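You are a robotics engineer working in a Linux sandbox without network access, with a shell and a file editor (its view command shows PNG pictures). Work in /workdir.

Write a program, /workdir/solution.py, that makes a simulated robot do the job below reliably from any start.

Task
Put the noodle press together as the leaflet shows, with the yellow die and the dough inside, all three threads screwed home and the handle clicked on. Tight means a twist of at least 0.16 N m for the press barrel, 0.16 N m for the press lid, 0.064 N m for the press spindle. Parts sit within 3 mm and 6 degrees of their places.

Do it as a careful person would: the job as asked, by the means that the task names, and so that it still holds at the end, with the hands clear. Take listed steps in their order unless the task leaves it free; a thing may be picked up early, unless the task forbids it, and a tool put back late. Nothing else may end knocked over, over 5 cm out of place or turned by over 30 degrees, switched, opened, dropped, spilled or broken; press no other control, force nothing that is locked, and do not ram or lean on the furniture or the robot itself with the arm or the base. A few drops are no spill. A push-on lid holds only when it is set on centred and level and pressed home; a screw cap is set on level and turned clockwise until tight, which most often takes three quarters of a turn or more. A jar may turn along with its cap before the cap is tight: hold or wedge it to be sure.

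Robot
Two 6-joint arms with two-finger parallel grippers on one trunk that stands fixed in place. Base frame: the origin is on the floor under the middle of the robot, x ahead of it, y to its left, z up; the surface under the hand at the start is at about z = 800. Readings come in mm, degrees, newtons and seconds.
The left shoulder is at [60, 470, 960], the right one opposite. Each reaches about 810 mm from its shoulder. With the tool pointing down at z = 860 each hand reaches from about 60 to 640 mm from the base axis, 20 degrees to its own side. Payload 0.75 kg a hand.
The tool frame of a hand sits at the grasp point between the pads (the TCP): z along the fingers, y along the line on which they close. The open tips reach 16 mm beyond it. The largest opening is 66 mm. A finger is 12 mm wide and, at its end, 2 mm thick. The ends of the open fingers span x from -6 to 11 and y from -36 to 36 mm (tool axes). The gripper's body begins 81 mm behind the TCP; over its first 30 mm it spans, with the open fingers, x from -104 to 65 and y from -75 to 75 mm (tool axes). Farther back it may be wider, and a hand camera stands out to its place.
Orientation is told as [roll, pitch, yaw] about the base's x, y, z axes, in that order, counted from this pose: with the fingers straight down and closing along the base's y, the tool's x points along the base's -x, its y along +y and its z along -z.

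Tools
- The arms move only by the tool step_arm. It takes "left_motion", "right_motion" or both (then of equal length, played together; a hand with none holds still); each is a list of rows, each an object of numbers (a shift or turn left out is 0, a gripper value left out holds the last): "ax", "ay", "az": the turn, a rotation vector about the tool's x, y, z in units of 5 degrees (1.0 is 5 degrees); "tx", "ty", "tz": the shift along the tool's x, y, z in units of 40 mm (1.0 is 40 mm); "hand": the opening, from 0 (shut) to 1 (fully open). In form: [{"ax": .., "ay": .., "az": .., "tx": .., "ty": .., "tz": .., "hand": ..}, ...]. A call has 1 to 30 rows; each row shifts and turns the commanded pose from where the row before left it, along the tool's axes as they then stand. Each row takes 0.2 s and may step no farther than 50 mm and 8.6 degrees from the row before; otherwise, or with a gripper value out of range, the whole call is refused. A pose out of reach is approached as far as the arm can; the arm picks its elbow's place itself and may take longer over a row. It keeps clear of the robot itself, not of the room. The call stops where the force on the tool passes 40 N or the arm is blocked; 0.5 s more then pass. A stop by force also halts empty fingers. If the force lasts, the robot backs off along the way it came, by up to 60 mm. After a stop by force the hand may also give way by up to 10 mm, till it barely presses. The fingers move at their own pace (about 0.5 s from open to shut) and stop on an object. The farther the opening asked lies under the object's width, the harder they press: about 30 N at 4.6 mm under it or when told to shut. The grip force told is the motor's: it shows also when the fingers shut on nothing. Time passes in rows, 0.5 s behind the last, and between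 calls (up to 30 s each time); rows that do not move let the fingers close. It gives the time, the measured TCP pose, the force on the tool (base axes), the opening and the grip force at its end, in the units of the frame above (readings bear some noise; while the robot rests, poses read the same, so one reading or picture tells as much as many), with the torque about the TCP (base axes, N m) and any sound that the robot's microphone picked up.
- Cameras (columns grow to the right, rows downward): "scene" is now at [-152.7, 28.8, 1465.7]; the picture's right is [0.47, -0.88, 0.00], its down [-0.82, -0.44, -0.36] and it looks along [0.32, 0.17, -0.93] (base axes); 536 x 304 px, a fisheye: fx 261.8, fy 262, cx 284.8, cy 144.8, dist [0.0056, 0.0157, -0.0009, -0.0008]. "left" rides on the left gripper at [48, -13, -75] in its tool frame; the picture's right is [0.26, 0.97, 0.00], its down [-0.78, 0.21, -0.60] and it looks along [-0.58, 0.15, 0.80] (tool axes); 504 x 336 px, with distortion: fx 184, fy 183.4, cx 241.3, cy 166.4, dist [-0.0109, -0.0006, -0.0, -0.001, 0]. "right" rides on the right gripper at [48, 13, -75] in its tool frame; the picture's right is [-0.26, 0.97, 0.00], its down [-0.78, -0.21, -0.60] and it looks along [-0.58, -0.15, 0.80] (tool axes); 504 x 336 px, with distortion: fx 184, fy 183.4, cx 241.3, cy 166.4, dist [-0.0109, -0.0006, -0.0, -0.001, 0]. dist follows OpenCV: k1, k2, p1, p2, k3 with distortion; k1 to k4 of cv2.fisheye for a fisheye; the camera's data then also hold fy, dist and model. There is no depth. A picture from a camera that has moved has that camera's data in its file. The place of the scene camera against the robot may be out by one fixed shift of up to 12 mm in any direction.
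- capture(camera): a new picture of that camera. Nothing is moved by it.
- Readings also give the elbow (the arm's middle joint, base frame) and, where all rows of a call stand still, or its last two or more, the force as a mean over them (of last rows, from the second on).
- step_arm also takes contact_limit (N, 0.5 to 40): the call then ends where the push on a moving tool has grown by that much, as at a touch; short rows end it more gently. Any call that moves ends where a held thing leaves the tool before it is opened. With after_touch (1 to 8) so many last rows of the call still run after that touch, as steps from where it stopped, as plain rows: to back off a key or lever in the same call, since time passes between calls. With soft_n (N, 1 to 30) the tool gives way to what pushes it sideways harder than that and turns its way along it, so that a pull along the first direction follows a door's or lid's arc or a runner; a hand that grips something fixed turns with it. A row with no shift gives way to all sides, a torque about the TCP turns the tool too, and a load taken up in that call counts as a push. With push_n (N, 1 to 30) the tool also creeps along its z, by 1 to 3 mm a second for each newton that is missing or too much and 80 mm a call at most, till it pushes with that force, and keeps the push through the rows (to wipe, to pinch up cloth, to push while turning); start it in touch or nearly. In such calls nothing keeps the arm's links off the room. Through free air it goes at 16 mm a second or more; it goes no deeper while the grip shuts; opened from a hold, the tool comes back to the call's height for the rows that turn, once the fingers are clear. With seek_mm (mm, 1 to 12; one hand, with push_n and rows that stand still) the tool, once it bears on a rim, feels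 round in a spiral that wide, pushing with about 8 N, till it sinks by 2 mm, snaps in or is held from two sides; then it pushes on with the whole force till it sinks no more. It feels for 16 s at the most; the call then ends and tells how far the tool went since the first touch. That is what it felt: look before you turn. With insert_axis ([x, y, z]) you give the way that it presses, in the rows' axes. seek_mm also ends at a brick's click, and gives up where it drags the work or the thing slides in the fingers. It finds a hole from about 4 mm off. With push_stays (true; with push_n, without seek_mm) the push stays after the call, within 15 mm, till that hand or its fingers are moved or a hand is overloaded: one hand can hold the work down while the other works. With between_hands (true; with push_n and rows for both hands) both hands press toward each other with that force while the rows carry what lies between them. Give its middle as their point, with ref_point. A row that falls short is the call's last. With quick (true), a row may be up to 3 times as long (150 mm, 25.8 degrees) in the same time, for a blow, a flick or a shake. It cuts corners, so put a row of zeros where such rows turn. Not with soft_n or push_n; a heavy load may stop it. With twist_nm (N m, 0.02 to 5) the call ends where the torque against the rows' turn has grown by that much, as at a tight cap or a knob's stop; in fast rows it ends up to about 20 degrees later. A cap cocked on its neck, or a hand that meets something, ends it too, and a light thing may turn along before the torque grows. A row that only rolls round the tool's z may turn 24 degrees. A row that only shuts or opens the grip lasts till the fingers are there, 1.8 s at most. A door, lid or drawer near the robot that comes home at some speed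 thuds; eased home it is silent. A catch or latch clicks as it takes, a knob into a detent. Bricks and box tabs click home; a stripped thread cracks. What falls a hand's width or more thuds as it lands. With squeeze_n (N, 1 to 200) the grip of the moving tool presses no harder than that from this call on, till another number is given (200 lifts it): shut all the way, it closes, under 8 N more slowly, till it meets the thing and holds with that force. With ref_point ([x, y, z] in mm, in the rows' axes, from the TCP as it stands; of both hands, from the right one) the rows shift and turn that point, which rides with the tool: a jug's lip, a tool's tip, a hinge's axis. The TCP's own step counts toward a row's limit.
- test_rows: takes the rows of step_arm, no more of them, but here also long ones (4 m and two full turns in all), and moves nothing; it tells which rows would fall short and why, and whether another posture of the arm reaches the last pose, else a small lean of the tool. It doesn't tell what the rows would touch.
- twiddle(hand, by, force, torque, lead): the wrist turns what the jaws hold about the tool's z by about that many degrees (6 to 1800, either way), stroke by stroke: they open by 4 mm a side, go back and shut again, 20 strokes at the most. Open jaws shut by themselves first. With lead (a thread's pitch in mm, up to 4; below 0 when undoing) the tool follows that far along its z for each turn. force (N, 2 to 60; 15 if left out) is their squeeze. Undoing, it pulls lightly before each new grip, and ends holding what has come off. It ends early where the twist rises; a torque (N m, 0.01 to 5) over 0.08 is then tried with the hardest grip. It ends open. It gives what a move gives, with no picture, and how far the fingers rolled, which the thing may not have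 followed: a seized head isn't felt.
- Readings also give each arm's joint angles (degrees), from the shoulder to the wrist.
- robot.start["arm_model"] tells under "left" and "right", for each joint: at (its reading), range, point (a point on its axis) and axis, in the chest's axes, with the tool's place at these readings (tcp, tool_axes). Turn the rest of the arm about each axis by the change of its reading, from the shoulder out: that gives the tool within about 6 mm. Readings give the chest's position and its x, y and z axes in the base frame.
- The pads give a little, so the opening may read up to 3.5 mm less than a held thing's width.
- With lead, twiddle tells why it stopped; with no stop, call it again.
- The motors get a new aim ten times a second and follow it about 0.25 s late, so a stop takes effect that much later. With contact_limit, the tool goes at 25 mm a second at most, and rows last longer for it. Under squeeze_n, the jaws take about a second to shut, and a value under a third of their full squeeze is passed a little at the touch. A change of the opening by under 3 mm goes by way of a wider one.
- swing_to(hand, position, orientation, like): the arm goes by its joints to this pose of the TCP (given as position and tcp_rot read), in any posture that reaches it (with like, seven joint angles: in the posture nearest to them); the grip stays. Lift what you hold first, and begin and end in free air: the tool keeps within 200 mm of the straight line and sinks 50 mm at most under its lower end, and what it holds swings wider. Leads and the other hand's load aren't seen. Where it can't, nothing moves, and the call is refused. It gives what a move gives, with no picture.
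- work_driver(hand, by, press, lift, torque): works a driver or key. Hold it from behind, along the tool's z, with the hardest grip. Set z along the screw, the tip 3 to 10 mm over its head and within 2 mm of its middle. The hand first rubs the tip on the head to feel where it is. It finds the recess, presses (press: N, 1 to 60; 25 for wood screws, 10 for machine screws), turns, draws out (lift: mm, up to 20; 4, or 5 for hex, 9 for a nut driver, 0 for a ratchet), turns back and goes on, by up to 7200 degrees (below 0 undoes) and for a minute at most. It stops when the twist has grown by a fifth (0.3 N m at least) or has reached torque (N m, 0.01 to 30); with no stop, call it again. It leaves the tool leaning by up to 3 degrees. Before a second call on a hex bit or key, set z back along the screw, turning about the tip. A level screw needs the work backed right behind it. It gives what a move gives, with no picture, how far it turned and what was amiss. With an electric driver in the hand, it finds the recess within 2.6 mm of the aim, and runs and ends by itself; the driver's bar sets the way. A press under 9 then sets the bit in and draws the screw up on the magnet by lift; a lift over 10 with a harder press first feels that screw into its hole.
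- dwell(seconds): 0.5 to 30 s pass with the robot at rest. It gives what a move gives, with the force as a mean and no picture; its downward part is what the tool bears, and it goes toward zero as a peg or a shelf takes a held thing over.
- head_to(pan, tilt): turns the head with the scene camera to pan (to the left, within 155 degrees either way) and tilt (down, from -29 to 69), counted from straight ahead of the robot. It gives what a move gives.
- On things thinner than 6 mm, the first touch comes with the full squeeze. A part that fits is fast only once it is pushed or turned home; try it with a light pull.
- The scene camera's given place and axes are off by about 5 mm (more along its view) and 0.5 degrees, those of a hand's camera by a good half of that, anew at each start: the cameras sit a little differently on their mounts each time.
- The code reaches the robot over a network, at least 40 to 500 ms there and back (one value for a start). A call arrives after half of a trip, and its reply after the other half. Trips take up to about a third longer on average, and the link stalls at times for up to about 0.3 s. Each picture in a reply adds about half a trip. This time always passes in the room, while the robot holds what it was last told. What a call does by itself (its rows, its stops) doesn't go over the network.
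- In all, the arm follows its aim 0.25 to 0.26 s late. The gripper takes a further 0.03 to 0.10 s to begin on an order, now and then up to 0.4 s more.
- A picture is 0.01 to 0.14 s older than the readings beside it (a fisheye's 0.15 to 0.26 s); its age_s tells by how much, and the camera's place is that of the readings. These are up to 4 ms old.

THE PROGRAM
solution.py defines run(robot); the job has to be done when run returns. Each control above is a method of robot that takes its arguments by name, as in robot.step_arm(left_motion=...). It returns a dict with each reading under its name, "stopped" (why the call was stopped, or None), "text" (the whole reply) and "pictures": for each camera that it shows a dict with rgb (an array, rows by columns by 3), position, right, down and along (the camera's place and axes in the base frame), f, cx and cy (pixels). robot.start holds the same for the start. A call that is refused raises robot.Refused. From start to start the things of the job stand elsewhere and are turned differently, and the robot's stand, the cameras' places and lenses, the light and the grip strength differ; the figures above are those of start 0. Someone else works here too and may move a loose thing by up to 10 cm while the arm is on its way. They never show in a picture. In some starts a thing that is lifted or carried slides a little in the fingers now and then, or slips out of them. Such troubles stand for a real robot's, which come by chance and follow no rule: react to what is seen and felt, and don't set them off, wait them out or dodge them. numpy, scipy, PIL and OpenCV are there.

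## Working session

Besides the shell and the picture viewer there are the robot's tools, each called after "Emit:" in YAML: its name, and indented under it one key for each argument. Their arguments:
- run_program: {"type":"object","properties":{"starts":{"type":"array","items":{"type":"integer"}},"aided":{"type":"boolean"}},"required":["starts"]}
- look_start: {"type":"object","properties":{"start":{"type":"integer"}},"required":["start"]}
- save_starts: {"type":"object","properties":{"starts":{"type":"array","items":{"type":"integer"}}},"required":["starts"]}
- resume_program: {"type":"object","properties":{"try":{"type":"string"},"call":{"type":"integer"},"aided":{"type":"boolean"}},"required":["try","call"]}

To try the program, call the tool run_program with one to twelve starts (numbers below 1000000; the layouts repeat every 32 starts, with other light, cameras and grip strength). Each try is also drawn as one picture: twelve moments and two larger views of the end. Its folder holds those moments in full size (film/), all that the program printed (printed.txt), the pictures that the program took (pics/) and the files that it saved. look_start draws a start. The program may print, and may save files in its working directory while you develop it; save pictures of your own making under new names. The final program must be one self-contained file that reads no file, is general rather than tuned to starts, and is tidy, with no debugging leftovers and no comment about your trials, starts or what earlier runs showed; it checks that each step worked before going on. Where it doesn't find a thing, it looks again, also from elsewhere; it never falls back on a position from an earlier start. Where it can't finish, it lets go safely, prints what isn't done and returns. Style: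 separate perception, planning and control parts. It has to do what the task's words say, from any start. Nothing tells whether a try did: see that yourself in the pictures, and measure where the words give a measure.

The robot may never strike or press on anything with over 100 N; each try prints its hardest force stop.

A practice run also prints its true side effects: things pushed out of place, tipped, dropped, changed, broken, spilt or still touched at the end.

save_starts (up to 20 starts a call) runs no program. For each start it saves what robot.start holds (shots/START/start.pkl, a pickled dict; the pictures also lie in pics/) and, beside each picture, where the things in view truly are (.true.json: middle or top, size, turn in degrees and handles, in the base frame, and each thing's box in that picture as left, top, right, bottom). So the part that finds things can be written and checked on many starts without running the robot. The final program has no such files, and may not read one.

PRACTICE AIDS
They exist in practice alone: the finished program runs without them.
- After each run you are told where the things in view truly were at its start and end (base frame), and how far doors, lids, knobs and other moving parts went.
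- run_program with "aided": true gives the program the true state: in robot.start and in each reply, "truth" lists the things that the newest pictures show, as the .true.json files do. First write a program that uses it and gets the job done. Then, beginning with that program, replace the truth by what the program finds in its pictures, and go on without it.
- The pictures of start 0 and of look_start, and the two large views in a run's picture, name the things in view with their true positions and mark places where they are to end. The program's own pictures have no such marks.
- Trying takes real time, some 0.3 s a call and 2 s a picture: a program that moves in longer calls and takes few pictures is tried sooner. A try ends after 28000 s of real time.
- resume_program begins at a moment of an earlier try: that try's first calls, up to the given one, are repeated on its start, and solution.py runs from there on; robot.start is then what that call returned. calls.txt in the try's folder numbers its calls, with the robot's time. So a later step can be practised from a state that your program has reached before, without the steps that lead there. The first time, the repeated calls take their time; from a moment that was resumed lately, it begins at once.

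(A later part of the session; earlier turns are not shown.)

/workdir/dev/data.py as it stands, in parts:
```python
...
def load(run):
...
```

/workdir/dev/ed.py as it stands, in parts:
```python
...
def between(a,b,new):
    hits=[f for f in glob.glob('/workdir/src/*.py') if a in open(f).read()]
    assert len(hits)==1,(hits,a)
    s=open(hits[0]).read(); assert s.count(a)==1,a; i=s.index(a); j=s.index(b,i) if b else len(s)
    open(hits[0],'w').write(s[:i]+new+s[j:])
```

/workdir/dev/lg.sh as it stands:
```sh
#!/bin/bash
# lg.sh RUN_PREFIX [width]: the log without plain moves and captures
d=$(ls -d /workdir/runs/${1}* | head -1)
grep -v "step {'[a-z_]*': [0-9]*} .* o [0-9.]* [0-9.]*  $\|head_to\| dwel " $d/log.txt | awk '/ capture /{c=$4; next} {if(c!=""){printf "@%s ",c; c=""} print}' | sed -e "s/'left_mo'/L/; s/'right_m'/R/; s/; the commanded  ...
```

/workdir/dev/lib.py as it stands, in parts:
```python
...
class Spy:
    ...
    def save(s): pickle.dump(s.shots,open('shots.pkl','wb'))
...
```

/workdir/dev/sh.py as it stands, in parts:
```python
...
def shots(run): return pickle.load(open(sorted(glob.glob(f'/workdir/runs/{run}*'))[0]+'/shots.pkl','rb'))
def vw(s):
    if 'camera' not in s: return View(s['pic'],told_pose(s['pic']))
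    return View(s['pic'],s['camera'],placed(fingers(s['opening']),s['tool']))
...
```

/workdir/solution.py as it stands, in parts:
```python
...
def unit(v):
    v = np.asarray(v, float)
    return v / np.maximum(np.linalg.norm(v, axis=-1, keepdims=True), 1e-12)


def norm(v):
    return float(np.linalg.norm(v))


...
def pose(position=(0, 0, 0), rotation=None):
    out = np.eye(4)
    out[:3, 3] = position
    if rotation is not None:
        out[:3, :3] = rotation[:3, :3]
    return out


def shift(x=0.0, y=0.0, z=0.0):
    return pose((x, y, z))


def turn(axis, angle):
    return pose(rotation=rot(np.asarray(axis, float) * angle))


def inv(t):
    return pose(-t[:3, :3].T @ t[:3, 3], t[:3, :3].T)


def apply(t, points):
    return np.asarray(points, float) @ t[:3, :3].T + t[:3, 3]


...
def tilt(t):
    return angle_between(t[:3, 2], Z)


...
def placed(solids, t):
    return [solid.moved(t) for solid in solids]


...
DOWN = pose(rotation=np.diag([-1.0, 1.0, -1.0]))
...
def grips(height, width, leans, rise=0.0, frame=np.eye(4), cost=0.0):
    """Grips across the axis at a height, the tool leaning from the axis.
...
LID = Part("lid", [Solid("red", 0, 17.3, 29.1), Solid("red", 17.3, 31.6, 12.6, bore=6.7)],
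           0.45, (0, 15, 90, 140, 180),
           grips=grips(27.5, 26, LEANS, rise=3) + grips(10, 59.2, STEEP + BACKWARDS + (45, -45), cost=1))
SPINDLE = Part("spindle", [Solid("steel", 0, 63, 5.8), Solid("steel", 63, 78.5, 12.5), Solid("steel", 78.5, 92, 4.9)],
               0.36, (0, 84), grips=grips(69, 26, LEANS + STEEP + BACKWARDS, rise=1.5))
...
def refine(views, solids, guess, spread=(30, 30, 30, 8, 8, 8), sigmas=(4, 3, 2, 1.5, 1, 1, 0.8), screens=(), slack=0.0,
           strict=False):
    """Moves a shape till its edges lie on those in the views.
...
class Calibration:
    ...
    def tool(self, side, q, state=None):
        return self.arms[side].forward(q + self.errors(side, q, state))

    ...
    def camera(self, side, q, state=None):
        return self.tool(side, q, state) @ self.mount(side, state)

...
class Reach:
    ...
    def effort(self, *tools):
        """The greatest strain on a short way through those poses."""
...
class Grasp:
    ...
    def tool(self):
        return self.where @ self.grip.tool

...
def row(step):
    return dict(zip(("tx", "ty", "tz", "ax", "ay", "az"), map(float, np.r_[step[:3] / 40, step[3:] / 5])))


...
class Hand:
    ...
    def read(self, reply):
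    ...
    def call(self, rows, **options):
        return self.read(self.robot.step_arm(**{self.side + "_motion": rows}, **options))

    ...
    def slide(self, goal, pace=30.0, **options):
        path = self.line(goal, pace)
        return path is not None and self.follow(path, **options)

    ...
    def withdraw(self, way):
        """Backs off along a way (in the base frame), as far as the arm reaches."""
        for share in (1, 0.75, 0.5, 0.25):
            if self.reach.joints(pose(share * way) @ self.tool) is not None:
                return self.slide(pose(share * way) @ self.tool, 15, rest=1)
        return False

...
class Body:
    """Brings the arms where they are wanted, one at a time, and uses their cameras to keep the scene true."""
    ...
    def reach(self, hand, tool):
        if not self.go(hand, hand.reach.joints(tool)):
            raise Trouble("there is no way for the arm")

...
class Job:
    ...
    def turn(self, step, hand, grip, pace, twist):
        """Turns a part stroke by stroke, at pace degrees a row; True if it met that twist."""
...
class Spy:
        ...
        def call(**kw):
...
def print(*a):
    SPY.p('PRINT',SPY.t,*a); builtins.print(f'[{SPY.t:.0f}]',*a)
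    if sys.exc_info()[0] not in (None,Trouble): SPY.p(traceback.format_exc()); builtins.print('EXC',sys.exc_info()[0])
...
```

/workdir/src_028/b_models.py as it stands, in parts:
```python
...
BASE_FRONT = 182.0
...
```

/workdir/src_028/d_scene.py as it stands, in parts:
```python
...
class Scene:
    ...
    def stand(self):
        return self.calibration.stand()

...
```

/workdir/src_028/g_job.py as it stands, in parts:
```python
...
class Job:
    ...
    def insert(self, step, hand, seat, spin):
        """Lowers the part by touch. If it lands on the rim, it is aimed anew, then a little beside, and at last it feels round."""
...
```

```bash
cd /workdir/dev; ./lg.sh 028_start10 230 | sed -n '/> set_on spindle/,/> recover/p' | head -75 | cut -c1-230
```

```text
> set_on spindle t=920.5 cpu=203
route 3 cpu1.2
@100 refit_held spindle s0.83 sh0.93 d[0.4 -0.2 0.7 0.1 -0.1 -0] [349.5 114.4 1060.8] t1 T[354 114 1060] t2 y107 z213 
find_press s0.81 sh0.52 d[-0.3 -0.9 0.1 0.6 0.4 -0.1] at[349.6 114] y6.9 T[354 114 841] t0 y6 z0 
sight rel[-0.1 1.2 214.6] t1.3 cpu0.5
@101 refit_held spindle s0.83 sh0.93 d[0.3 -0.2 0.1 -0.2 -0.2 -0] [351.1 112.7 1042.7] t0 T[355 112 1041] t1 y107 z195 
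find_press s0.80 sh0.57 d[1 -0.5 0.3 0.8 1 0] at[349.5 113.4] y6.8 T[354 114 841] t0 y6 z0 
sight rel[-0.3 0.6 196.3] t1.3 
 #426 943.2 step {L: 5 contact: 4} [356.2 113 1061.2] [-1.8 27.5 37] F [-2 0.6 -5] T [-0.11 -0.04 0.08] o 24.5 33.1 STOP5: touch
bears True z1065 
lower 187.6 (to 181) rel[0.5 -0.8 187.7] 
 #433 950.6 step {L: 4 contact: 4} [358.9 109.8 1064] [-1 27.6 36.4] F [4.1 -2.2 5.9] T [0.18 0.09 -0.03] o 24.4 32.6 STOP3: touch
bears True z1067.5 
lower 190.2 (to 181) rel[0.9 1.1 190.2] 
 #437 955.2 step {L: 4 contact: 4} [358.7 109.8 1063.9] [-0.9 27.8 36.7] F [2 -1.9 5.5] T [0.22 0.11 -0.1] o 24.4 32.8 STOP3: touch
bears True z1067.7 
lower 190.3 (to 181) rel[0.2 0.1 190.4] 
 #442 960.3 step {L: 5 contact: 4} [359.7 107.3 1063.9] [-1.1 27.6 36.4] F [1.7 -1.4 0.5] T [0.01 0.01 -0.03] o 24.4 33.2 STOP2: touch
bears True z1069 
lower 191.7 (to 181) rel[0.6 1.4 191.7] 
 #446 964.8 step {L: 4 contact: 4} [359.2 107.8 1063.9] [-1.4 27.7 36.2] F [-2 0.8 -0.9] T [-0.14 0.01 0.04] o 24.4 33 STOP3: touch
bears True z1067.7 
lower 190.3 (to 181) rel[-0.1 -0.5 190.4] 
 #451 970.4 step {L: 6 contact: 4} [357.7 109.6 1068.7] [-1.4 27.4 36.4] F [-1.4 -0.8 -0.8] T [-0.07 -0.06 0] o 24.4 32.5 STOP3: touch
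bears False z1067.4 
 #453 973.2 step {L: 4 contact: 4} [356.4 111.7 1063.6] [-2.4 27.5 35.7] F [-3.1 1.3 -3.4] T [-0.09 -0.04 0.04] o 24.4 33.1 STOP4: touch
bears False z1065 
 #455 975.7 step {L: 3 contact: 4} [356.4 112.4 1061.4] [-1.9 27.4 36] F [-3.7 1 -4.9] T [-0.32 -0.12 0.08] o 24.4 33.2 STOP3: touch
bears True z1064.9 
lower 187.6 (to 181) rel[0.6 1.1 187.6] 
 #462 983.4 step {L: 4 contact: 4} [357.2 110.2 1065.5] [-0.9 27.6 36.7] F [-3.7 2.4 -3.9] T [0 -0.1 0.06] o 24.4 32.8 STOP2: touch
bears False z1067.8 
 #464 985.8 step {L: 4 contact: 4} [357.4 110.9 1064.6] [-1.1 27.9 36.9] F [-4.6 3.3 -3.1] T [-0.07 -0.03 0.05] o 24.4 32.9 STOP3: touch
bears False z1065.3 
 #466 988.4 step {L: 3 contact: 4} [356.8 111.9 1061.5] [-1.1 27.9 35.7] F [-1.4 3.8 -0.1] T [-0.33 -0.09 0.01] o 24.3 33 STOP3: touch
bears True z1065.2 
lower 187.9 (to 181) rel[-0.1 2.8 187.9] 
PRINT 990.4 spindle: it does not go on
> recover 
> set_on spindle t=993 cpu=207
route 3 cpu0.8
@102 refit_held spindle s0.65 sh0.94 d[0.7 0.7 -1.8 0.3 -0.6 0] [348.8 113.5 1054.2] t0 T[354 113 1054] t2 y-130 z207 
find_press s0.79 sh0.53 d[0.6 1 -0.2 -0.1 -0.6 -0.3] at[350.2 113] y6.8 T[355 114 841] t0 y6 z0 
sight rel[-1 -0.8 208.2] t0.5 
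@103 refit_held spindle s0.65 sh0.94 d[0 0.2 -0.2 0.1 0 0] [349.3 113.9 1042.9] t1 T[354 114 1043] t3 y-131 z196 
find_press s0.79 sh0.54 d[0 0.4 -0.2 -0.2 -0.5 -0.1] at[350.6 113.7] y6.7 T[355 114 841] t0 y6 z0 
sight rel[-0.1 -0.8 196.9] t0.4 cpu0.6
 #478 1012.2 step {L: 5 contact: 4} [340.9 103.8 1073] [-1.8 32.4 153.7] F [-1.5 2.9 -1.7] T [-0.08 -0.08 -0.04] o 24.4 33 STOP5: touch
bears True z1068.2 
lower 189.4 (to 181) rel[-1.1 -0.9 189.4] 
 #483 1017.7 step {L: 4 contact: 4} [343.2 107 1072.7] [-1.4 33.1 153.9] F [0.6 0 1.1] T [-0.01 -0.06 -0.03] o 24.3 33.3 STOP3: touch
bears True z1067.8 
lower 189.1 (to 181) rel[-2 0 189.1] 
 #490 1025.3 step {L: 4 contact: 4} [344 105.3 1072.6] [-2 32.8 153.8] F [1 0.2 0.4] T [-0.17 -0.16 -0.04] o 24.3 33.2 STOP3: touch
bears True z1068 
lower 189.2 (to 181) rel[-0.9 -0.4 189.2] 
 #496 1032.4 step {L: 4 contact: 4} [344.9 106.9 1072.6] [-1.6 33.2 153.6] F [-2.1 2.6 -2] T [-0.07 -0.11 -0.03] o 24.3 32.7 STOP4: touch
bears True z1067.9 
lower 189.2 (to 181) rel[-2.4 1.4 189.2] 
 #500 1036.9 step {L: 3 contact: 4} [344.4 107.1 1072.5] [-1.7 32.6 154.1] F [0.4 0.1 -0.3] T [-0.03 0.02 -0.02] o 24.3 32.4 STOP3: touch
bears True z1067.7 
lower 189.1 (to 181) rel[-0.6 0.9 189.1] 
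 #505 1042.8 step {L: 5 contact: 4} [342.8 104.4 1072.7] [-1.3 32.9 153.8] F [0 0 0.1] T [-0.11 -0.12 -0.05] o 24.3 33.5 STOP5: touch
bears True z1068.1 
lower 189.4 (to 181) rel[-0.1 0.7 189.4] 
 #512 1050.5 step {L: 4 contact: 4} [343.8 106.7 1072.6] [-1.6 33 153.7] F [-0.3 0.2 1.5] T [-0.04 -0.09 -0.01] o 24.3 33.4 STOP4: touch
bears True z1067.7 
lower 189 (to 181) rel[-1.3 0.5 189] 
PRINT 1052.8 spindle: it does not go on
> recover 
> set_on spindle t=1055.6 cpu=210
@104 refit_held spindle s0.72 sh0.86 d[6.9 0.9 0.8 0.7 -5.5 0.1] [347 113.8 1054.6] t6 T[351 114 1055] t7 y-131 z207 
find_press s0.78 sh0.54 d[-0.3 0.1 -0.1 -0.3 -0.5 -0] at[350.5 114] y6.6 T[355 114 841] t0 y6 z0 
sight rel[-6.5 1.5 208.9] t6.1 cpu0.5
@105 refit_held spindle s0.70 sh0.87 d[0 -0.3 0 -0.3 0 0] [349.5 114.7 1040.9] t1 T[354 115 1041] t3 y-131 z194 
```

```bash
cd /workdir; cat dev/build.py; mkdir -p dev/exp; cat > dev/exp/descend.py <<'EOF'

def run(robot):
    body = Body(robot)
    rng = np.random.default_rng(1)
    for side, bearing, lean in (("left", -50, 0), ("left", -50, -30), ("right", 60, 50)):
        hand = body.hand(side)
        g = grips(69, 26, [lean], rise=1.5)[0].tool
        base = None
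        for spin in range(0, 360, 15):
            w = shift(350, 100, 989) @ turn(Z, spin)
            e = hand.reach.effort(w @ g)
            if base is None or e < base[0]:
                base = (e, w)
        seat = base[1]
        body.reach(hand, shift(z=20) @ seat @ g)
        print("==", side, lean, hand.q.round(0))
        def miss(w):
            return (hand.tool @ inv(g) - w)[:3, 3]
        def f(m):
            return "(%.1f %.1f %.1f)" % tuple(m)
        for k in range(6):
            w = pose(np.r_[rng.uniform(-2, 2, 2), 0]) @ seat
            out = []
            for _ in range(4):
                hand.slide(shift(z=4) @ w @ g, 6)
                out.append(f(miss(w)))
                if norm(miss(w)[:2]) < 0.8:
                    break
            out.append("|")
            for z in (0, -3):
                hand.slide(shift(z=z) @ w @ g, 3)
                out.append(f(miss(w)))
            print("A", *out)
        for k in range(5):
            w = pose(np.r_[rng.uniform(-2, 2, 2), 0]) @ seat
            out, bias = [], np.zeros(3)
            for _ in range(4):
                hand.slide(pose(bias + 9 * Z) @ w @ g, 6)
                hand.slide(pose(bias + 2 * Z) @ w @ g, 3)
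                m = miss(w)
                out.append(f(m))
                if norm(m[:2]) < 0.5:
                    break
                bias -= m * [1, 1, 0]
            out.append("|")
            for z in (-2, -3):
                hand.call([row(np.r_[z * hand.tool[2, :3], 0, 0, 0])])
                out.append(f(miss(w)))
            print("B", *out)
        print("band", hand.band.round(2))
        hand.withdraw(40 * Z)
EOF
cp solution.py /tmp/solution_028.py; cat src/[a-f]_*.py dev/exp/descend.py > solution.py; python3 -c "import ast;ast.parse(open('solution.py').read())"
```

```text
"""build.py [final]: writes solution.py; without 'final' the tracing tail is added"""
import glob,sys
s=''.join(open(f).read() for f in sorted(glob.glob('/workdir/src/*.py')))
if 'final' not in sys.argv: s+='\n\n'+open('/workdir/dev/trace.py').read()
open('/workdir/solution.py','w').write(s); print(len(s.splitlines()),'lines')
```

Emit:
run_program:
  starts: [0,10]
  aided: true

```text
start 0: the program ran to its end; ended at 262 s after 221 calls; force stops 0; side effects: none; picture: runs/029_start0/film.png
truly, at the start (base frame, mm): noodle press stand middle [346.0, 167.0, 841.0], turned -85.0 degrees; yellow noodle die middle [230.0, 424.0, 818.0], turned -53.0 degrees; dough log middle [345.0, 279.0, 821.0], turned 4.0 degrees; press piston middle [508.0, 213.0, 812.0], turned 88.0 degrees; press barrel middle [520.0, -5.0, 826.0], turned 91.0 degrees; press lid middle [230.0, 20.0, 824.0], turned -58.0 degrees; press spindle middle [232.0, 177.0, 846.0], turned -171.0 degrees; press handle middle [256.0, -151.0, 826.0], turned 32.0 degrees; noodle press leaflet middle [533.0, 526.0, 933.0], turned -92.0 degrees; blue noodle die middle [269.0, 348.0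, 818.0], turned -88.0 degrees; white draining board middle [311.0, 424.0, 805.0], turned -88.0 degrees; green noodle die middle [263.0, 497.0, 818.0], turned -88.0 degrees; carton flap middle [702.0, -490.0, 824.0], turned to 0.0 degrees (shut 0.0, open 170.0); full tissue pack middle [661.0, -296.0, 836.0]; kettle lid middle [751.0, 385.0, 1015.0], turned to -0.0 degrees (shut 0.0, open 82.0); kettle switch middle [653.0, 333.0, 838.0], turned to 0.0 degrees (shut 0.0, open 14.0)
truly, at the end (base frame, mm): noodle press stand middle [346.0, 167.0, 841.0], turned -85.0 degrees; yellow noodle die middle [230.0, 424.0, 818.0], turned -53.0 degrees; dough log middle [345.0, 279.0, 821.0], turned 4.0 degrees; press piston middle [508.0, 213.0, 812.0], turned 88.0 degrees; press barrel middle [520.0, -5.0, 826.0], turned 91.0 degrees; press lid middle [230.0, 20.0, 824.0], turned -58.0 degrees; press spindle middle [232.0, 177.0, 846.0], turned -171.0 degrees; press handle middle [256.0, -151.0, 826.0], turned 32.0 degrees; green noodle die middle [263.0, 497.0, 818.0], turned -88.0 degrees; white draining board middle [311.0, 424.0, 805.0], turned -88.0 degrees; blue noodle die middle [269.0, 348.0, 818.0], turned -88.0 degrees; white draining board middle [332.0, -68.0, 820.0], turned -91.0 degrees; noodle press leaflet middle [533.0, 526.0, 933.0], turned -92.0 degrees; large folded baking paper sheet middle [531.0, 124.0, 800.0], its own corners [[449.0, -55.0, 800.0], [449.0, -55.0, 800.0], [453.0, 305.0, 800.0], [453.0, 305.0, 800.0]], 51% lying open
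truly, parts that move: carton flap turns from 0 (shut) to 170 (open) degrees: 0 at the start, 0 to 0 on the way, 0 at the end; kettle lid turns from 0 (shut) to 82 (open) degrees: -0 at the start, -0 to -0 on the way, -0 at the end; kettle switch turns from 0 (shut) to 14 (open) degrees: 0 at the start, 0 to 0 on the way, 0 at the end
.4) | (0.6 -0.4 -1.7) (0.7 0.4 -2.1)
A (-0.1 0.0 4.9) | (-1.2 -0.4 0.5) (-1.1 -0.8 -3.5)
A (0.4 -0.7 4.1) | (1.1 -0.2 -0.5) (0.9 -0.3 -2.5)
B (-1.1 -0.5 1.3) (1.1 1.0 2.1) (0.2 -0.2 2.4) | (0.7 -0.5 1.1) (0.6 -0.5 -3.4)
B (-0.8 -0.6 2.1) (-0.2 0.6 1.9) (2.8 -0.4 0.7) (-3.5 -0.3 4.2) | (-3.2 -0.7 2.5) (-3.2 -0.6 -1.0)
B (1.2 0.2 1.2) (-2.1 -1.0 5.7) (1.5 1.5 2.1) (-1.9 -0.4 2.9) | (-2.0 -0.4 1.2) (-0.9 -0.7 -1.4)
B (-0.4 0.2 1.1) | (-0.1 -0.7 -0.5) (-0.4 -0.4 -4.3)
B (0.7 -0.2 1.6) (-2.3 -0.3 3.3) (2.4 0.9 2.9) (-1.4 -1.6 0.1) | (-1.3 -1.7 -1.3) (-1.6 -1.3 -5.1)
band [0.08 0.87 0.46 0.05 0.33 0.11]
== left -30 [ 39.  22.  56.  30. 101.  89.]
A (-1.1 -1.4 4.3) (-0.8 0.9 3.7) (-0.3 0.6 3.8) | (1.0 0.3 -0.1) (1.4 -0.5 -4.6)
A (-0.6 0.0 4.8) | (0.0 -1.1 -1.3) (-1.1 1.2 -2.0)
A (0.8 0.9 7.4) (-0.6 -0.8 3.3) (0.1 -0.8 3.5) | (0.9 1.3 -1.2) (-1.1 -0.4 -3.1)
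A (1.0 -1.6 4.5) (0.1 0.0 4.4) | (0.2 1.1 0.2) (0.3 -0.3 -2.7)
A (-0.6 0.3 4.1) | (-0.1 -0.2 2.6) (0.2 0.5 -5.2)
A (-0.7 -0.2 4.9) | (-0.3 -0.3 0.2) (-0.1 -0.1 -2.6)
B (0.7 -0.3 1.1) (-1.3 0.3 3.0) (0.9 -0.2 1.7) (-0.6 0.5 3.9) | (-0.3 0.8 1.3) (-0.6 1.0 -2.3)
B (0.5 -0.6 1.7) (-0.9 0.2 -0.0) (0.4 1.0 2.1) (-0.5 -0.8 2.1) | (-0.6 -0.8 -0.4) (-0.7 -1.0 -2.4)
B (0.6 -0.2 2.7) (0.5 0.4 2.8) (-2.4 -0.5 1.7) (0.8 -0.2 0.0) | (0.8 -0.1 -3.9) (0.6 -0.1 -7.2)
B (0.1 -0.7 3.2) (0.4 0.8 1.3) (-0.8 -0.0 3.5) (1.4 -0.4 0.9) | (1.5 0.5 -2.1) (1.1 0.2 -6.7)
B (-0.7 -0.5 1.1) (1.5 0.9 2.9) (-1.1 -1.0 2.3) (-0.8 0.2 2.7) | (-0.0 0.4 1.5) (-0.3 0.2 -1.1)
band [0.13 0.7  0.2  0.09 0.08 0.11]
== right 50 [64. 26. 61. -5. 43.  6.]
A (-0.7 -0.4 -4.0) | (-0.7 -1.0 -1.6) (1.3 -0.4 -1.1)
A (0.9 -0.9 5.3) (0.5 0.5 6.9) | (0.0 0.8 0.2) (-1.0 0.1 -4.5)
A (0.5 -2.6 0.4) (1.5 1.2 6.6) (-1.3 -0.2 4.9) (-0.3 0.1 5.5) | (0.5 0.6 0.9) (-1.1 -1.2 -7.4)
A (0.5 1.0 8.4) (-1.7 -0.9 1.8) (-0.0 0.6 3.5) | (0.4 0.1 2.5) (1.6 -0.7 -3.1)
A (1.7 -0.3 3.7) (-1.8 0.9 5.4) (-0.5 0.1 1.9) | (0.6 -0.5 0.8) (1.4 -0.4 -0.9)
A (0.3 1.5 -0.2) (-0.5 -0.4 3.8) | (-0.0 0.6 2.3) (-0.2 0.4 -2.8)
B (-0.2 -0.0 2.1) | (-0.2 -0.9 -1.5) (-0.0 -0.9 -4.5)
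B (-0.1 -0.9 2.5) (-0.4 1.6 1.2) (0.5 -0.6 2.9) (-0.2 -0.3 -0.4) | (0.2 -0.6 -1.6) (-0.1 -0.5 -4.8)
B (1.0 0.1 4.4) (-1.6 -0.0 3.9) (1.5 -0.3 1.6) (-1.2 1.3 1.0) | (-1.3 1.2 -1.3) (-1.0 2.1 -3.7)
B (-0.0 0.7 -1.6) (0.5 -0.9 1.9) (0.0 -0.8 2.1) (-0.7 1.3 1.1) | (-1.4 1.0 -3.1) (-1.4 0.8 -6.0)
B (-0.7 0.8 2.0) (1.3 -1.5 4.5) (-0.8 2.4 1.3) (0.7 -1.9 1.3) | (1.2 -1.7 -0.5) (1.1 -1.8 -3.9)
band [0.1  0.83 0.48 0.04 0.15 0.02]

start 10: the program ran to its end; ended at 285 s after 236 calls; force stops 0; side effects: none; picture: runs/029_start10/film.png
truly, at the start (base frame, mm): noodle press stand middle [354.0, 114.0, 841.0], turned 6.0 degrees; yellow noodle die middle [376.0, 432.0, 818.0], turned -60.0 degrees; dough log middle [348.0, 547.0, 820.0], turned -7.0 degrees; press piston middle [218.0, 104.0, 812.0], turned 166.0 degrees; press barrel middle [371.0, -284.0, 850.0], turned 115.0 degrees; press lid middle [439.0, -31.0, 821.0], turned -101.0 degrees; press spindle middle [366.0, -89.0, 856.0], turned -155.0 degrees; press handle middle [251.0, -210.0, 826.0], turned 137.0 degrees; white draining board middle [318.0, -121.0, 820.0], turned -91.0 degrees; blue noodle die middle [267.0, 304.0, 818.0], turned -91.0 degrees; white draining board middle [313.0, 378.0, 805.0], turned -91.0 degrees; green noodle die middle [269.0, 454.0, 818.0], turned -91.0 degrees; large folded baking paper sheet middle [532.0, 75.0, 800.0], its own corners [[453.0, -105.0, 800.0], [453.0, -105.0, 800.0], [452.0, 255.0, 800.0], [452.0, 255.0, 800.0]], 52% lying open; noodle press leaflet middle [540.0, 485.0, 933.0], turned -90.0 degrees; kettle switch middle [653.0, 282.0, 838.0], turned to 0.0 degrees (shut 0.0, open 14.0); kettle lid middle [751.0, 334.0, 1015.0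], turned to -0.0 degrees (shut 0.0, open 82.0)
truly, at the end (base frame, mm): noodle press stand middle [354.0, 114.0, 841.0], turned 6.0 degrees; yellow noodle die middle [376.0, 432.0, 818.0], turned -60.0 degrees; dough log middle [348.0, 547.0, 820.0], turned -7.0 degrees; press piston middle [218.0, 104.0, 812.0], turned 166.0 degrees; press barrel middle [371.0, -284.0, 850.0], turned 115.0 degrees; press lid middle [439.0, -31.0, 821.0], turned -101.0 degrees; press spindle middle [366.0, -89.0, 856.0], turned -155.0 degrees; press handle middle [251.0, -210.0, 826.0], turned 137.0 degrees; green noodle die middle [269.0, 454.0, 818.0], turned -91.0 degrees; white draining board middle [313.0, 378.0, 805.0], turned -91.0 degrees; blue noodle die middle [267.0, 304.0, 818.0], turned -91.0 degrees; noodle press leaflet middle [540.0, 485.0, 933.0], turned -90.0 degrees; large folded baking paper sheet middle [532.0, 75.0, 800.0], its own corners [[453.0, -105.0, 800.0], [453.0, -105.0, 800.0], [452.0, 255.0, 800.0], [452.0, 255.0, 800.0]], 52% lying open; white draining board middle [318.0, -121.0, 820.0], turned -91.0 degrees
truly, parts that move: kettle switch turns from 0 (shut) to 14 (open) degrees: 0 at the start, 0 to 0 on the way, 0 at the end; kettle lid turns from 0 (shut) to 82 (open) degrees: -0 at the start, -0 to -0 on the way, -0 at the end; kitchen scale tare button slides from 0 (shut) to 2 (open) mm: -0 at the start, -0 to -0 on the way, -0 at the end
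-0.3 4.4) | (0.2 0.2 0.9) (0.2 -0.4 -5.1)
B (-0.4 -0.5 -0.1) (1.1 1.6 1.9) (-1.8 -1.3 1.5) (1.3 0.8 1.1) | (1.5 0.4 0.6) (1.6 0.1 -3.7)
B (-0.5 0.7 1.3) (0.6 -1.2 2.2) (0.3 0.9 4.7) (-0.5 -0.5 0.3) | (-1.0 -1.5 0.5) (-1.2 -1.4 -4.4)
B (0.3 0.5 1.4) (-0.4 -0.1 1.7) | (-0.5 -0.3 -0.7) (-0.4 0.0 -3.0)
B (0.9 -0.8 0.9) (-0.9 0.7 3.0) (0.0 0.5 2.3) | (-0.1 0.5 -0.2) (0.8 0.0 -2.7)
B (-0.9 0.8 1.6) (1.6 -0.9 1.4) (-1.2 -0.2 2.3) (0.3 0.3 1.4) | (0.8 0.4 -0.1) (0.3 1.2 -3.2)
band [0.12 0.73 0.38 0.07 0.18 0.12]
== left -30 [ 39.  23.  56.  31. 101.  89.]
A (-0.1 0.1 4.5) | (0.1 -0.1 -0.7) (-0.3 -0.2 -3.9)
A (-0.5 0.2 4.7) | (0.1 -0.6 0.9) (-0.5 0.5 -4.0)
A (1.2 0.7 6.7) (0.1 -0.4 4.0) | (-0.8 -0.3 -1.1) (-0.7 -0.5 -1.9)
A (1.1 1.2 3.5) (0.2 0.9 5.0) (-1.0 -0.4 3.9) (0.7 -0.2 2.9) | (-0.4 -0.1 1.0) (-0.6 -0.7 -2.6)
A (0.9 0.6 2.9) (0.6 -0.0 2.9) | (-1.1 0.5 -1.0) (-0.2 0.4 -1.5)
A (0.7 -0.4 3.4) (-0.2 -0.3 4.3) | (-0.6 -0.3 -0.0) (0.6 0.6 -2.7)
B (-0.7 0.0 1.6) (1.9 -0.6 0.4) (-2.2 0.5 4.4) (1.6 -0.3 1.8) | (1.7 -0.3 0.1) (1.7 -0.1 -4.9)
B (-0.7 -1.2 2.1) (0.9 2.0 0.9) (0.3 -1.9 2.6) (-2.1 1.7 4.8) | (-1.7 2.2 3.7) (-1.7 2.5 0.5)
B (1.1 0.1 2.3) (-2.3 -0.4 2.1) (2.4 0.4 1.4) (-2.0 -1.1 4.0) | (-2.8 -0.3 2.2) (-2.6 -0.9 -0.6)
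B (1.0 0.6 1.5) (-1.6 -0.0 2.3) (1.2 -1.2 5.5) (-0.6 -0.3 2.8) | (0.1 -0.9 1.3) (0.2 -1.1 -2.8)
B (1.0 -0.6 2.1) (-1.9 0.8 3.1) (-0.9 -0.4 -0.1) (2.2 0.2 1.2) | (2.2 -0.6 -1.4) (2.6 -0.6 -3.4)
band [0.17 0.71 0.58 0.1  0.31 0.16]
== right 50 [64. 25. 61. -4. 43.  5.]
A (0.8 -0.7 -4.1) (-1.2 0.4 1.7) (-0.7 0.5 6.3) (1.6 -1.1 5.4) | (1.5 -0.2 2.6) (-0.8 1.0 -4.7)
A (-0.5 -0.7 1.5) (1.1 0.2 5.7) (0.0 0.8 5.9) (-1.9 -0.4 0.7) | (1.2 -0.2 -0.7) (-1.3 0.9 -2.3)
A (-1.5 0.9 6.8) (2.2 -0.9 4.4) (2.7 -1.7 2.6) (-2.5 0.8 3.6) | (1.8 -0.8 1.1) (0.0 0.1 -3.0)
A (-3.3 1.4 3.3) (0.3 0.4 5.1) | (-0.5 -0.4 -0.5) (0.3 -0.9 -4.0)
A (2.0 -0.6 5.1) (-0.2 1.1 2.7) (-0.8 0.3 3.2) (0.0 -0.3 5.0) | (0.4 -0.2 1.7) (-0.4 0.9 -2.0)
A (0.6 0.5 1.2) (-0.3 -0.9 2.7) (1.0 -1.3 3.6) (-0.2 -0.2 4.7) | (-3.5 1.9 -0.0) (2.2 -0.8 -2.5)
B (1.4 0.1 2.6) (-2.6 0.5 0.5) (1.8 -1.4 2.3) (-1.2 0.7 1.1) | (-1.1 0.6 -0.9) (-1.2 1.1 -3.0)
B (0.6 0.3 3.3) (-2.5 0.4 1.0) (1.8 -1.8 1.6) (-0.6 2.1 1.2) | (-0.9 2.1 -0.7) (-1.2 1.9 -2.8)
B (-1.4 0.2 4.8) (1.3 0.1 3.9) (0.3 -0.4 2.9) | (0.0 -0.5 -0.2) (0.1 0.2 -1.8)
B (0.3 -0.2 -0.6) | (0.3 -0.4 -1.9) (0.5 0.1 -3.7)
B (1.0 -1.1 4.4) (-3.4 2.7 0.4) (3.1 -2.3 1.7) (0.3 -0.2 1.5) | (0.4 0.1 1.3) (0.5 -0.1 -2.2)
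band [0.04 0.83 0.36 0.06 0.28 0.05]
```

```bash
cd /workdir/dev; cp /tmp/solution_028.py ../solution.py; cat > t9.py <<'EOF'
from sh import *
import re
for d in sorted(glob.glob('/workdir/runs/02[78]_*')):
    L=open(d+'/log.txt').read()
    if 'set_on spindle' not in L: continue
    S=pickle.load(open(d+'/shots.pkl','rb'))
    for seg in L.split('> set_on spindle')[1:]:
        seg=re.split(r'> screw|> recover|> carry_out',seg)[0]
        idx=[int(x) for x in re.findall(r'capture \w+ (\d+)',seg.split('\nlower')[0])]; idx=[i for i in idx if S[i].get('load')]
        lv=[float(x) for x in re.findall(r'\nlower ([\d.]+)',seg)]
        if not idx or not lv: continue
        s=S[idx[-1]]; v=vw(s); f={n:v.camera@w for n,sol,w in s['fits']}
        t=inv(s['load'][1]); lean=tilt(t@DOWN)*(1 if t[2,0]>0 else -1)
        seat=f['press']; sp=[w for n,w in f.items() if n!='press'][0]
        lid=seat@shift(z=158)
        g=refine([v],LID.solids,lid,(1.5,1.5,1,0.3,0.3,10),(2,1.5,1,0.8),placed(SPINDLE.solids,sp))
        ax=s['tool'][:3,:3]; side=unit(ax[:,1]*[1,1,0]); fw=np.cross(side,Z)
        dd=apply(g.pose,31.6*Z)-apply(lid,31.6*Z)
        print(d[14:],idx[-1],f'lean {lean:.0f} lid-only shift fw {dd@fw:.1f} side {dd@side:.1f} z {dd[2]:.1f} score {g.score:.2f} share {g.share:.2f} pokes',len(lv),'X' if 'PRINT' in seg else '')
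EOF
OMP_NUM_THREADS=1 python3 t9.py; OMP_NUM_THREADS=1 python3 sh.py 028_start10 101 103 z=45 >/dev/null; cp m.png /tmp/a.png; OMP_NUM_THREADS=1 python3 sh.py 028_start10 101 103 z=45 raw; python3 -c "
from PIL import Image; import numpy as np
Image.fromarray(np.hstack([np.array(Image.open(f))[:,:800] for f in ('/tmp/a.png','m.png')])).save('m.png')"
```

```text
027_start0 115 lean -0 lid-only shift fw 0.0 side 0.1 z 0.2 score 0.65 share 0.87 pokes 2 
027_start14 95 lean 60 lid-only shift fw -0.0 side 0.1 z 0.1 score 0.72 share 0.68 pokes 2 
027_start4 103 lean 1 lid-only shift fw -0.1 side -0.1 z 0.1 score 0.69 share 0.84 pokes 2 
028_start10 101 lean 29 lid-only shift fw -0.6 side -0.3 z 0.1 score 0.62 share 0.23 pokes 7 X
028_start10 103 lean 30 lid-only shift fw 0.0 side 0.1 z -0.2 score 0.53 share 0.19 pokes 7 X
028_start10 105 lean 35 lid-only shift fw -0.8 side 0.9 z 0.2 score 0.50 share 0.22 pokes 2 
028_start11 84 lean 29 lid-only shift fw 0.2 side -0.4 z -0.0 score 0.71 share 0.19 pokes 2 
028_start14 104 lean 60 lid-only shift fw -0.1 side 0.0 z 0.1 score 0.66 share 0.66 pokes 7 X
028_start14 106 lean 63 lid-only shift fw 0.1 side -0.1 z 0.3 score 0.68 share 0.70 pokes 2 
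028_start15 89 lean 59 lid-only shift fw 0.0 side 0.1 z -0.1 score 0.57 share 0.66 pokes 2 
028_start16 93 lean 1 lid-only shift fw -0.1 side 0.1 z 0.2 score 0.72 share 0.85 pokes 2 
028_start2 86 lean 17 lid-only shift fw -1.1 side -0.2 z -0.0 score 0.69 share 0.42 pokes 2 
028_start22 128 lean 60 lid-only shift fw 0.0 side 0.1 z -0.1 score 0.67 share 0.64 pokes 3 
028_start25 94 lean 16 lid-only shift fw -0.2 side -0.0 z 0.1 score 0.77 share 0.58 pokes 2 
028_start7 95 lean 15 lid-only shift fw 0.1 side 0.2 z -0.3 score 0.62 share 0.58 pokes 7 X
028_start7 97 lean 22 lid-only shift fw 0.3 side -0.4 z 0.0 score 0.34 share 0.30 pokes 7 X
028_start7 99 lean 26 lid-only shift fw -0.4 side 0.2 z -0.3 score 0.44 share 0.21 pokes 7 X
028_start8 87 lean 30 lid-only shift fw 0.8 side -0.9 z 0.3 score 0.77 share 0.20 pokes 2 
```

View /workdir/dev/m.png

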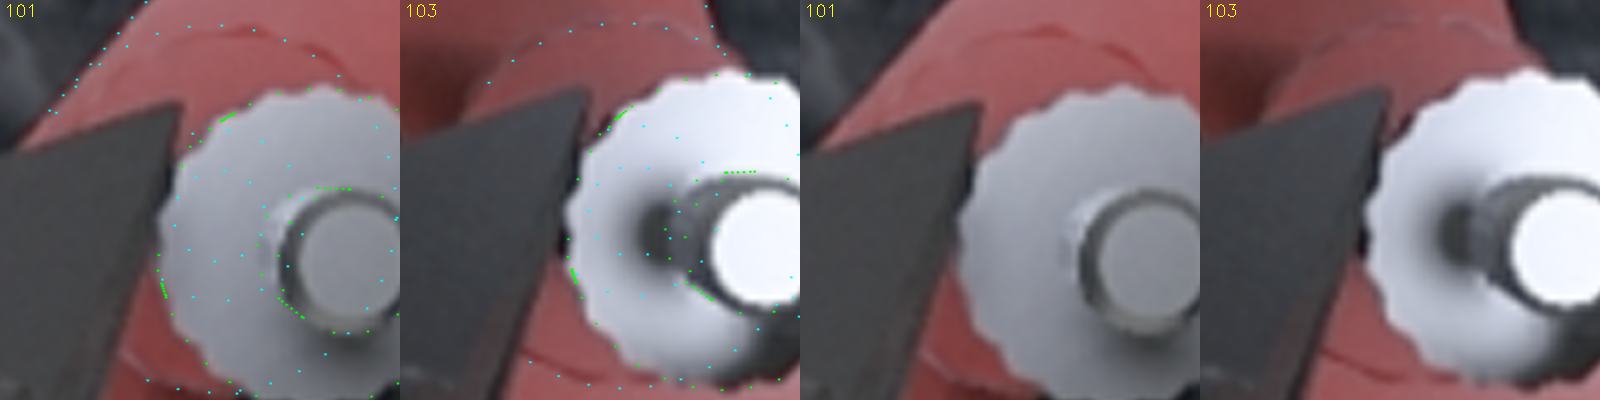

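```bash
cd /workdir/dev; OMP_NUM_THREADS=1 python3 sh.py 028_start14 104 106 z=45 first >/dev/null; cp m.png /tmp/a.png; OMP_NUM_THREADS=1 python3 sh.py 028_start16 93 93 z=45 first; python3 -c "
from PIL import Image; import numpy as np
Image.fromarray(np.hstack([np.array(Image.open('/tmp/a.png'))[:,:800],np.array(Image.open('m.png'))[:,:400]])).save('m.png')"; W=170 ./s 028_start14 '> set_on spindle' '> screw' 40 | cut -c1-170
```

```text
> set_on spindle t=843.7
@103 refit_held spindle s0.72 sh0.93 d[0.5 -0.1 0.1 -0.1 -0.3 -0] [416.9 119.2 1057.2] t0 T[418 118 1057] t1 y-51 z211 
find_press s0.81 sh0.59 d[-0.5 -0.5 0.8 0.1 0.1 -0.4]
sight rel[3.4 0.9 210.8] t0.3 
@104 refit_held spindle s0.73 sh0.94 d[0.1 0.1 0.1 0 0 0] [418.1 115.1 1042.6] t0 T[419 114 1043] t1 y-52 z197 
find_press s0.81 sh0.60 d[-0.2 -0.3 0.6 0.2 0.2 -0.1]
sight rel[-0.8 -0.2 196.4] t0.3 
lower 188.4 (to 181) rel[-1.6 0.8 188.4] 
lower 188.1 (to 181) rel[0 0.1 188.1] 
lower 187.9 (to 181) rel[-0.3 -0.8 187.9] 
lower 187.9 (to 181) rel[-0.9 -0.4 187.9] 
lower 188 (to 181) rel[0.6 -0.4 188] 
lower 187.9 (to 181) rel[-0.2 -0.1 187.9] 
lower 188.4 (to 181) rel[1.7 -0.8 188.4] 
PRINT 916.7 spindle: it does not go on
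> carry_out spindle t=919.5
> set_on spindle t=919.5
@105 refit_held spindle s0.77 sh0.92 d[4.3 1.3 -0.1 1 -3.6 0] [415.6 117.2 1053.4] t4 T[416 116 1054] t5 y9 z207 
find_press s0.76 sh0.61 d[0.3 0.5 0.4 -0.2 0.2 0.2]
sight rel[3 3.5 207.3] t4 
@106 refit_held spindle s0.72 sh0.94 d[0.2 0.1 0.1 0 -0.2 0] [416.3 116.2 1045.8] t0 T[417 115 1046] t1 y9 z200 
find_press s0.76 sh0.63 d[-0.2 -0.1 0.4 -0.3 0.1 0]
sight rel[0.5 0.5 199.5] t0.2 
lower 188.3 (to 181) rel[-1.6 -0.1 188.3] 
lower 185.7 (to 181) rel[-0.5 -0.1 185.7] 
@107 find_press s0.75 sh0.77 d[-0.1 0.2 -0.6 0.2 0.1 0]
find_on_press spindle s0.70 sh0.96 [-0.5 -0.2 186.5] t0.6 T[418 114 1033] t0 y10 z187 
> screw spindle t=941.2
```

View /workdir/dev/m.png

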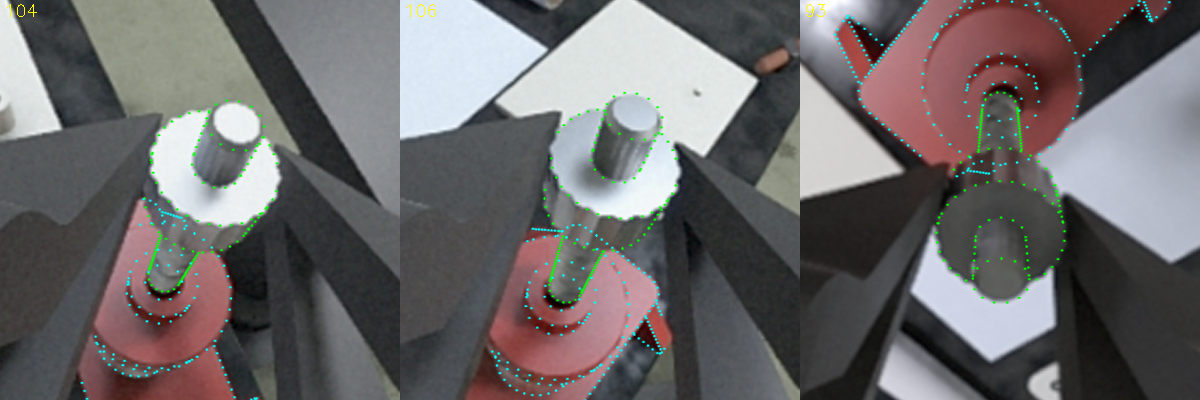

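```bash
cd /workdir; grep -n "lower\|bears\|find_hole\|insert\|feel" dev/trace.py; python3 - <<'EOF'
import sys; sys.path.insert(0,'/workdir/dev')
from ed import *
# edge
between('''        darkening = np.ma.clip(''','''        self.bright[self.XS < self.edge + 8] = 0''','''        darkening = np.ma.log((lights[:, :-2] + 0.05) / (lights[:, 2:] + 0.05))[:, :, np.abs(self.YS - 100) < 400]
        ahead = self.XS[1:-1]
        darkening = np.ma.median(np.ma.hstack(darkening), 1).filled(0) * (BASE_FRONT + 10 < ahead) * (ahead < stand[0, 3] - 50)
        self.edge = ahead[darkening.argmax()] if darkening.max() > 0.15 else BASE_FRONT + 10
''')
EOF
sed -n '/class Ground/,/def renew/p' src/d_scene.py; cat dev/ed.py
```

```text
80:wrapm(Hand,'bears',lambda r,h,w:f'{r} z{h.tool[2,3]:.1f}',before=None)
82:wrapm(Job,'lower',lambda r,j,h,w,free,end,*a:f"{r:.1f} (to {end:.0f}) rel{(inv(w)@h.tool@h.load.pose)[:3,3]}")
class Ground:
    """A map of the counter from the hands' views: where it is bare or plain, and where its front edge runs."""
    CELL = 4.0
    XS, YS = np.arange(132, 780, CELL), np.arange(-520, 760, CELL)

    def __init__(self, views, screens, stand):
        self.cells = np.stack(np.meshgrid(self.XS, self.YS, [COUNTER + 3], indexing="ij"), -1)[:, :, 0]
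        lights, edges = [], []
        for view in views:
            light, uv = blur(view.rgb.max(2).astype(np.float32), 0.7), view.project(self.cells)
            hidden = (sample(view.covered(view.screens + screens), uv) > 0) | ((uv < 0) | (uv > view.size - 1)).any(-1)
            hidden |= (self.cells - view.eye) @ view.camera[:3, 2] < 20
            lights.append(np.ma.array(sample(light / np.percentile(light, 97), uv), mask=hidden))
            steep = np.linalg.norm(np.dstack(gradients(blur(view.lab, 0.7))), axis=2)
            edges.append(np.ma.array(cv2.dilate(sample(steep, uv), np.ones((3, 3))), mask=hidden))
        lights = np.ma.stack(lights)
        middling = np.ma.median(lights, 0)
        known = np.float32(~np.ma.getmaskarray(middling))
        filled = np.where(known, middling.filled(0), (blur(middling.filled(0) * known, 4) + 1e-3) / (blur(known, 4) + 1e-3))
        self.bright = cv2.morphologyEx(np.uint8(filled > 0.5), cv2.MORPH_OPEN, np.ones((3, 3)))

        darkening = np.ma.log((lights[:, :-2] + 0.05) / (lights[:, 2:] + 0.05))[:, :, np.abs(self.YS - 100) < 400]
        ahead = self.XS[1:-1]
        darkening = np.ma.median(np.ma.hstack(darkening), 1).filled(0) * (BASE_FRONT + 10 < ahead) * (ahead < stand[0, 3] - 50)
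        self.edge = ahead[darkening.argmax()] if darkening.max() > 0.15 else BASE_FRONT + 10
        self.bright[self.XS < self.edge + 8] = 0
        self.plain = np.ma.median(np.ma.stack(edges), 0).filled(np.inf) < 5

    def renew(self, later):
import glob
def sub(old,new,count=1):
    hits=[f for f in glob.glob('/workdir/src/*.py')+['/workdir/dev/trace.py'] if old in open(f).read()]
    assert len(hits)==1,(hits,old)
    s=open(hits[0]).read(); assert s.count(old)==count,(s.count(old),old)
    open(hits[0],'w').write(s.replace(old,new))
def between(a,b,new):
    hits=[f for f in glob.glob('/workdir/src/*.py') if a in open(f).read()]
    assert len(hits)==1,(hits,a)
    s=open(hits[0]).read(); assert s.count(a)==1,a; i=s.index(a); j=s.index(b,i) if b else len(s)
    open(hits[0],'w').write(s[:i]+new+s[j:])
```

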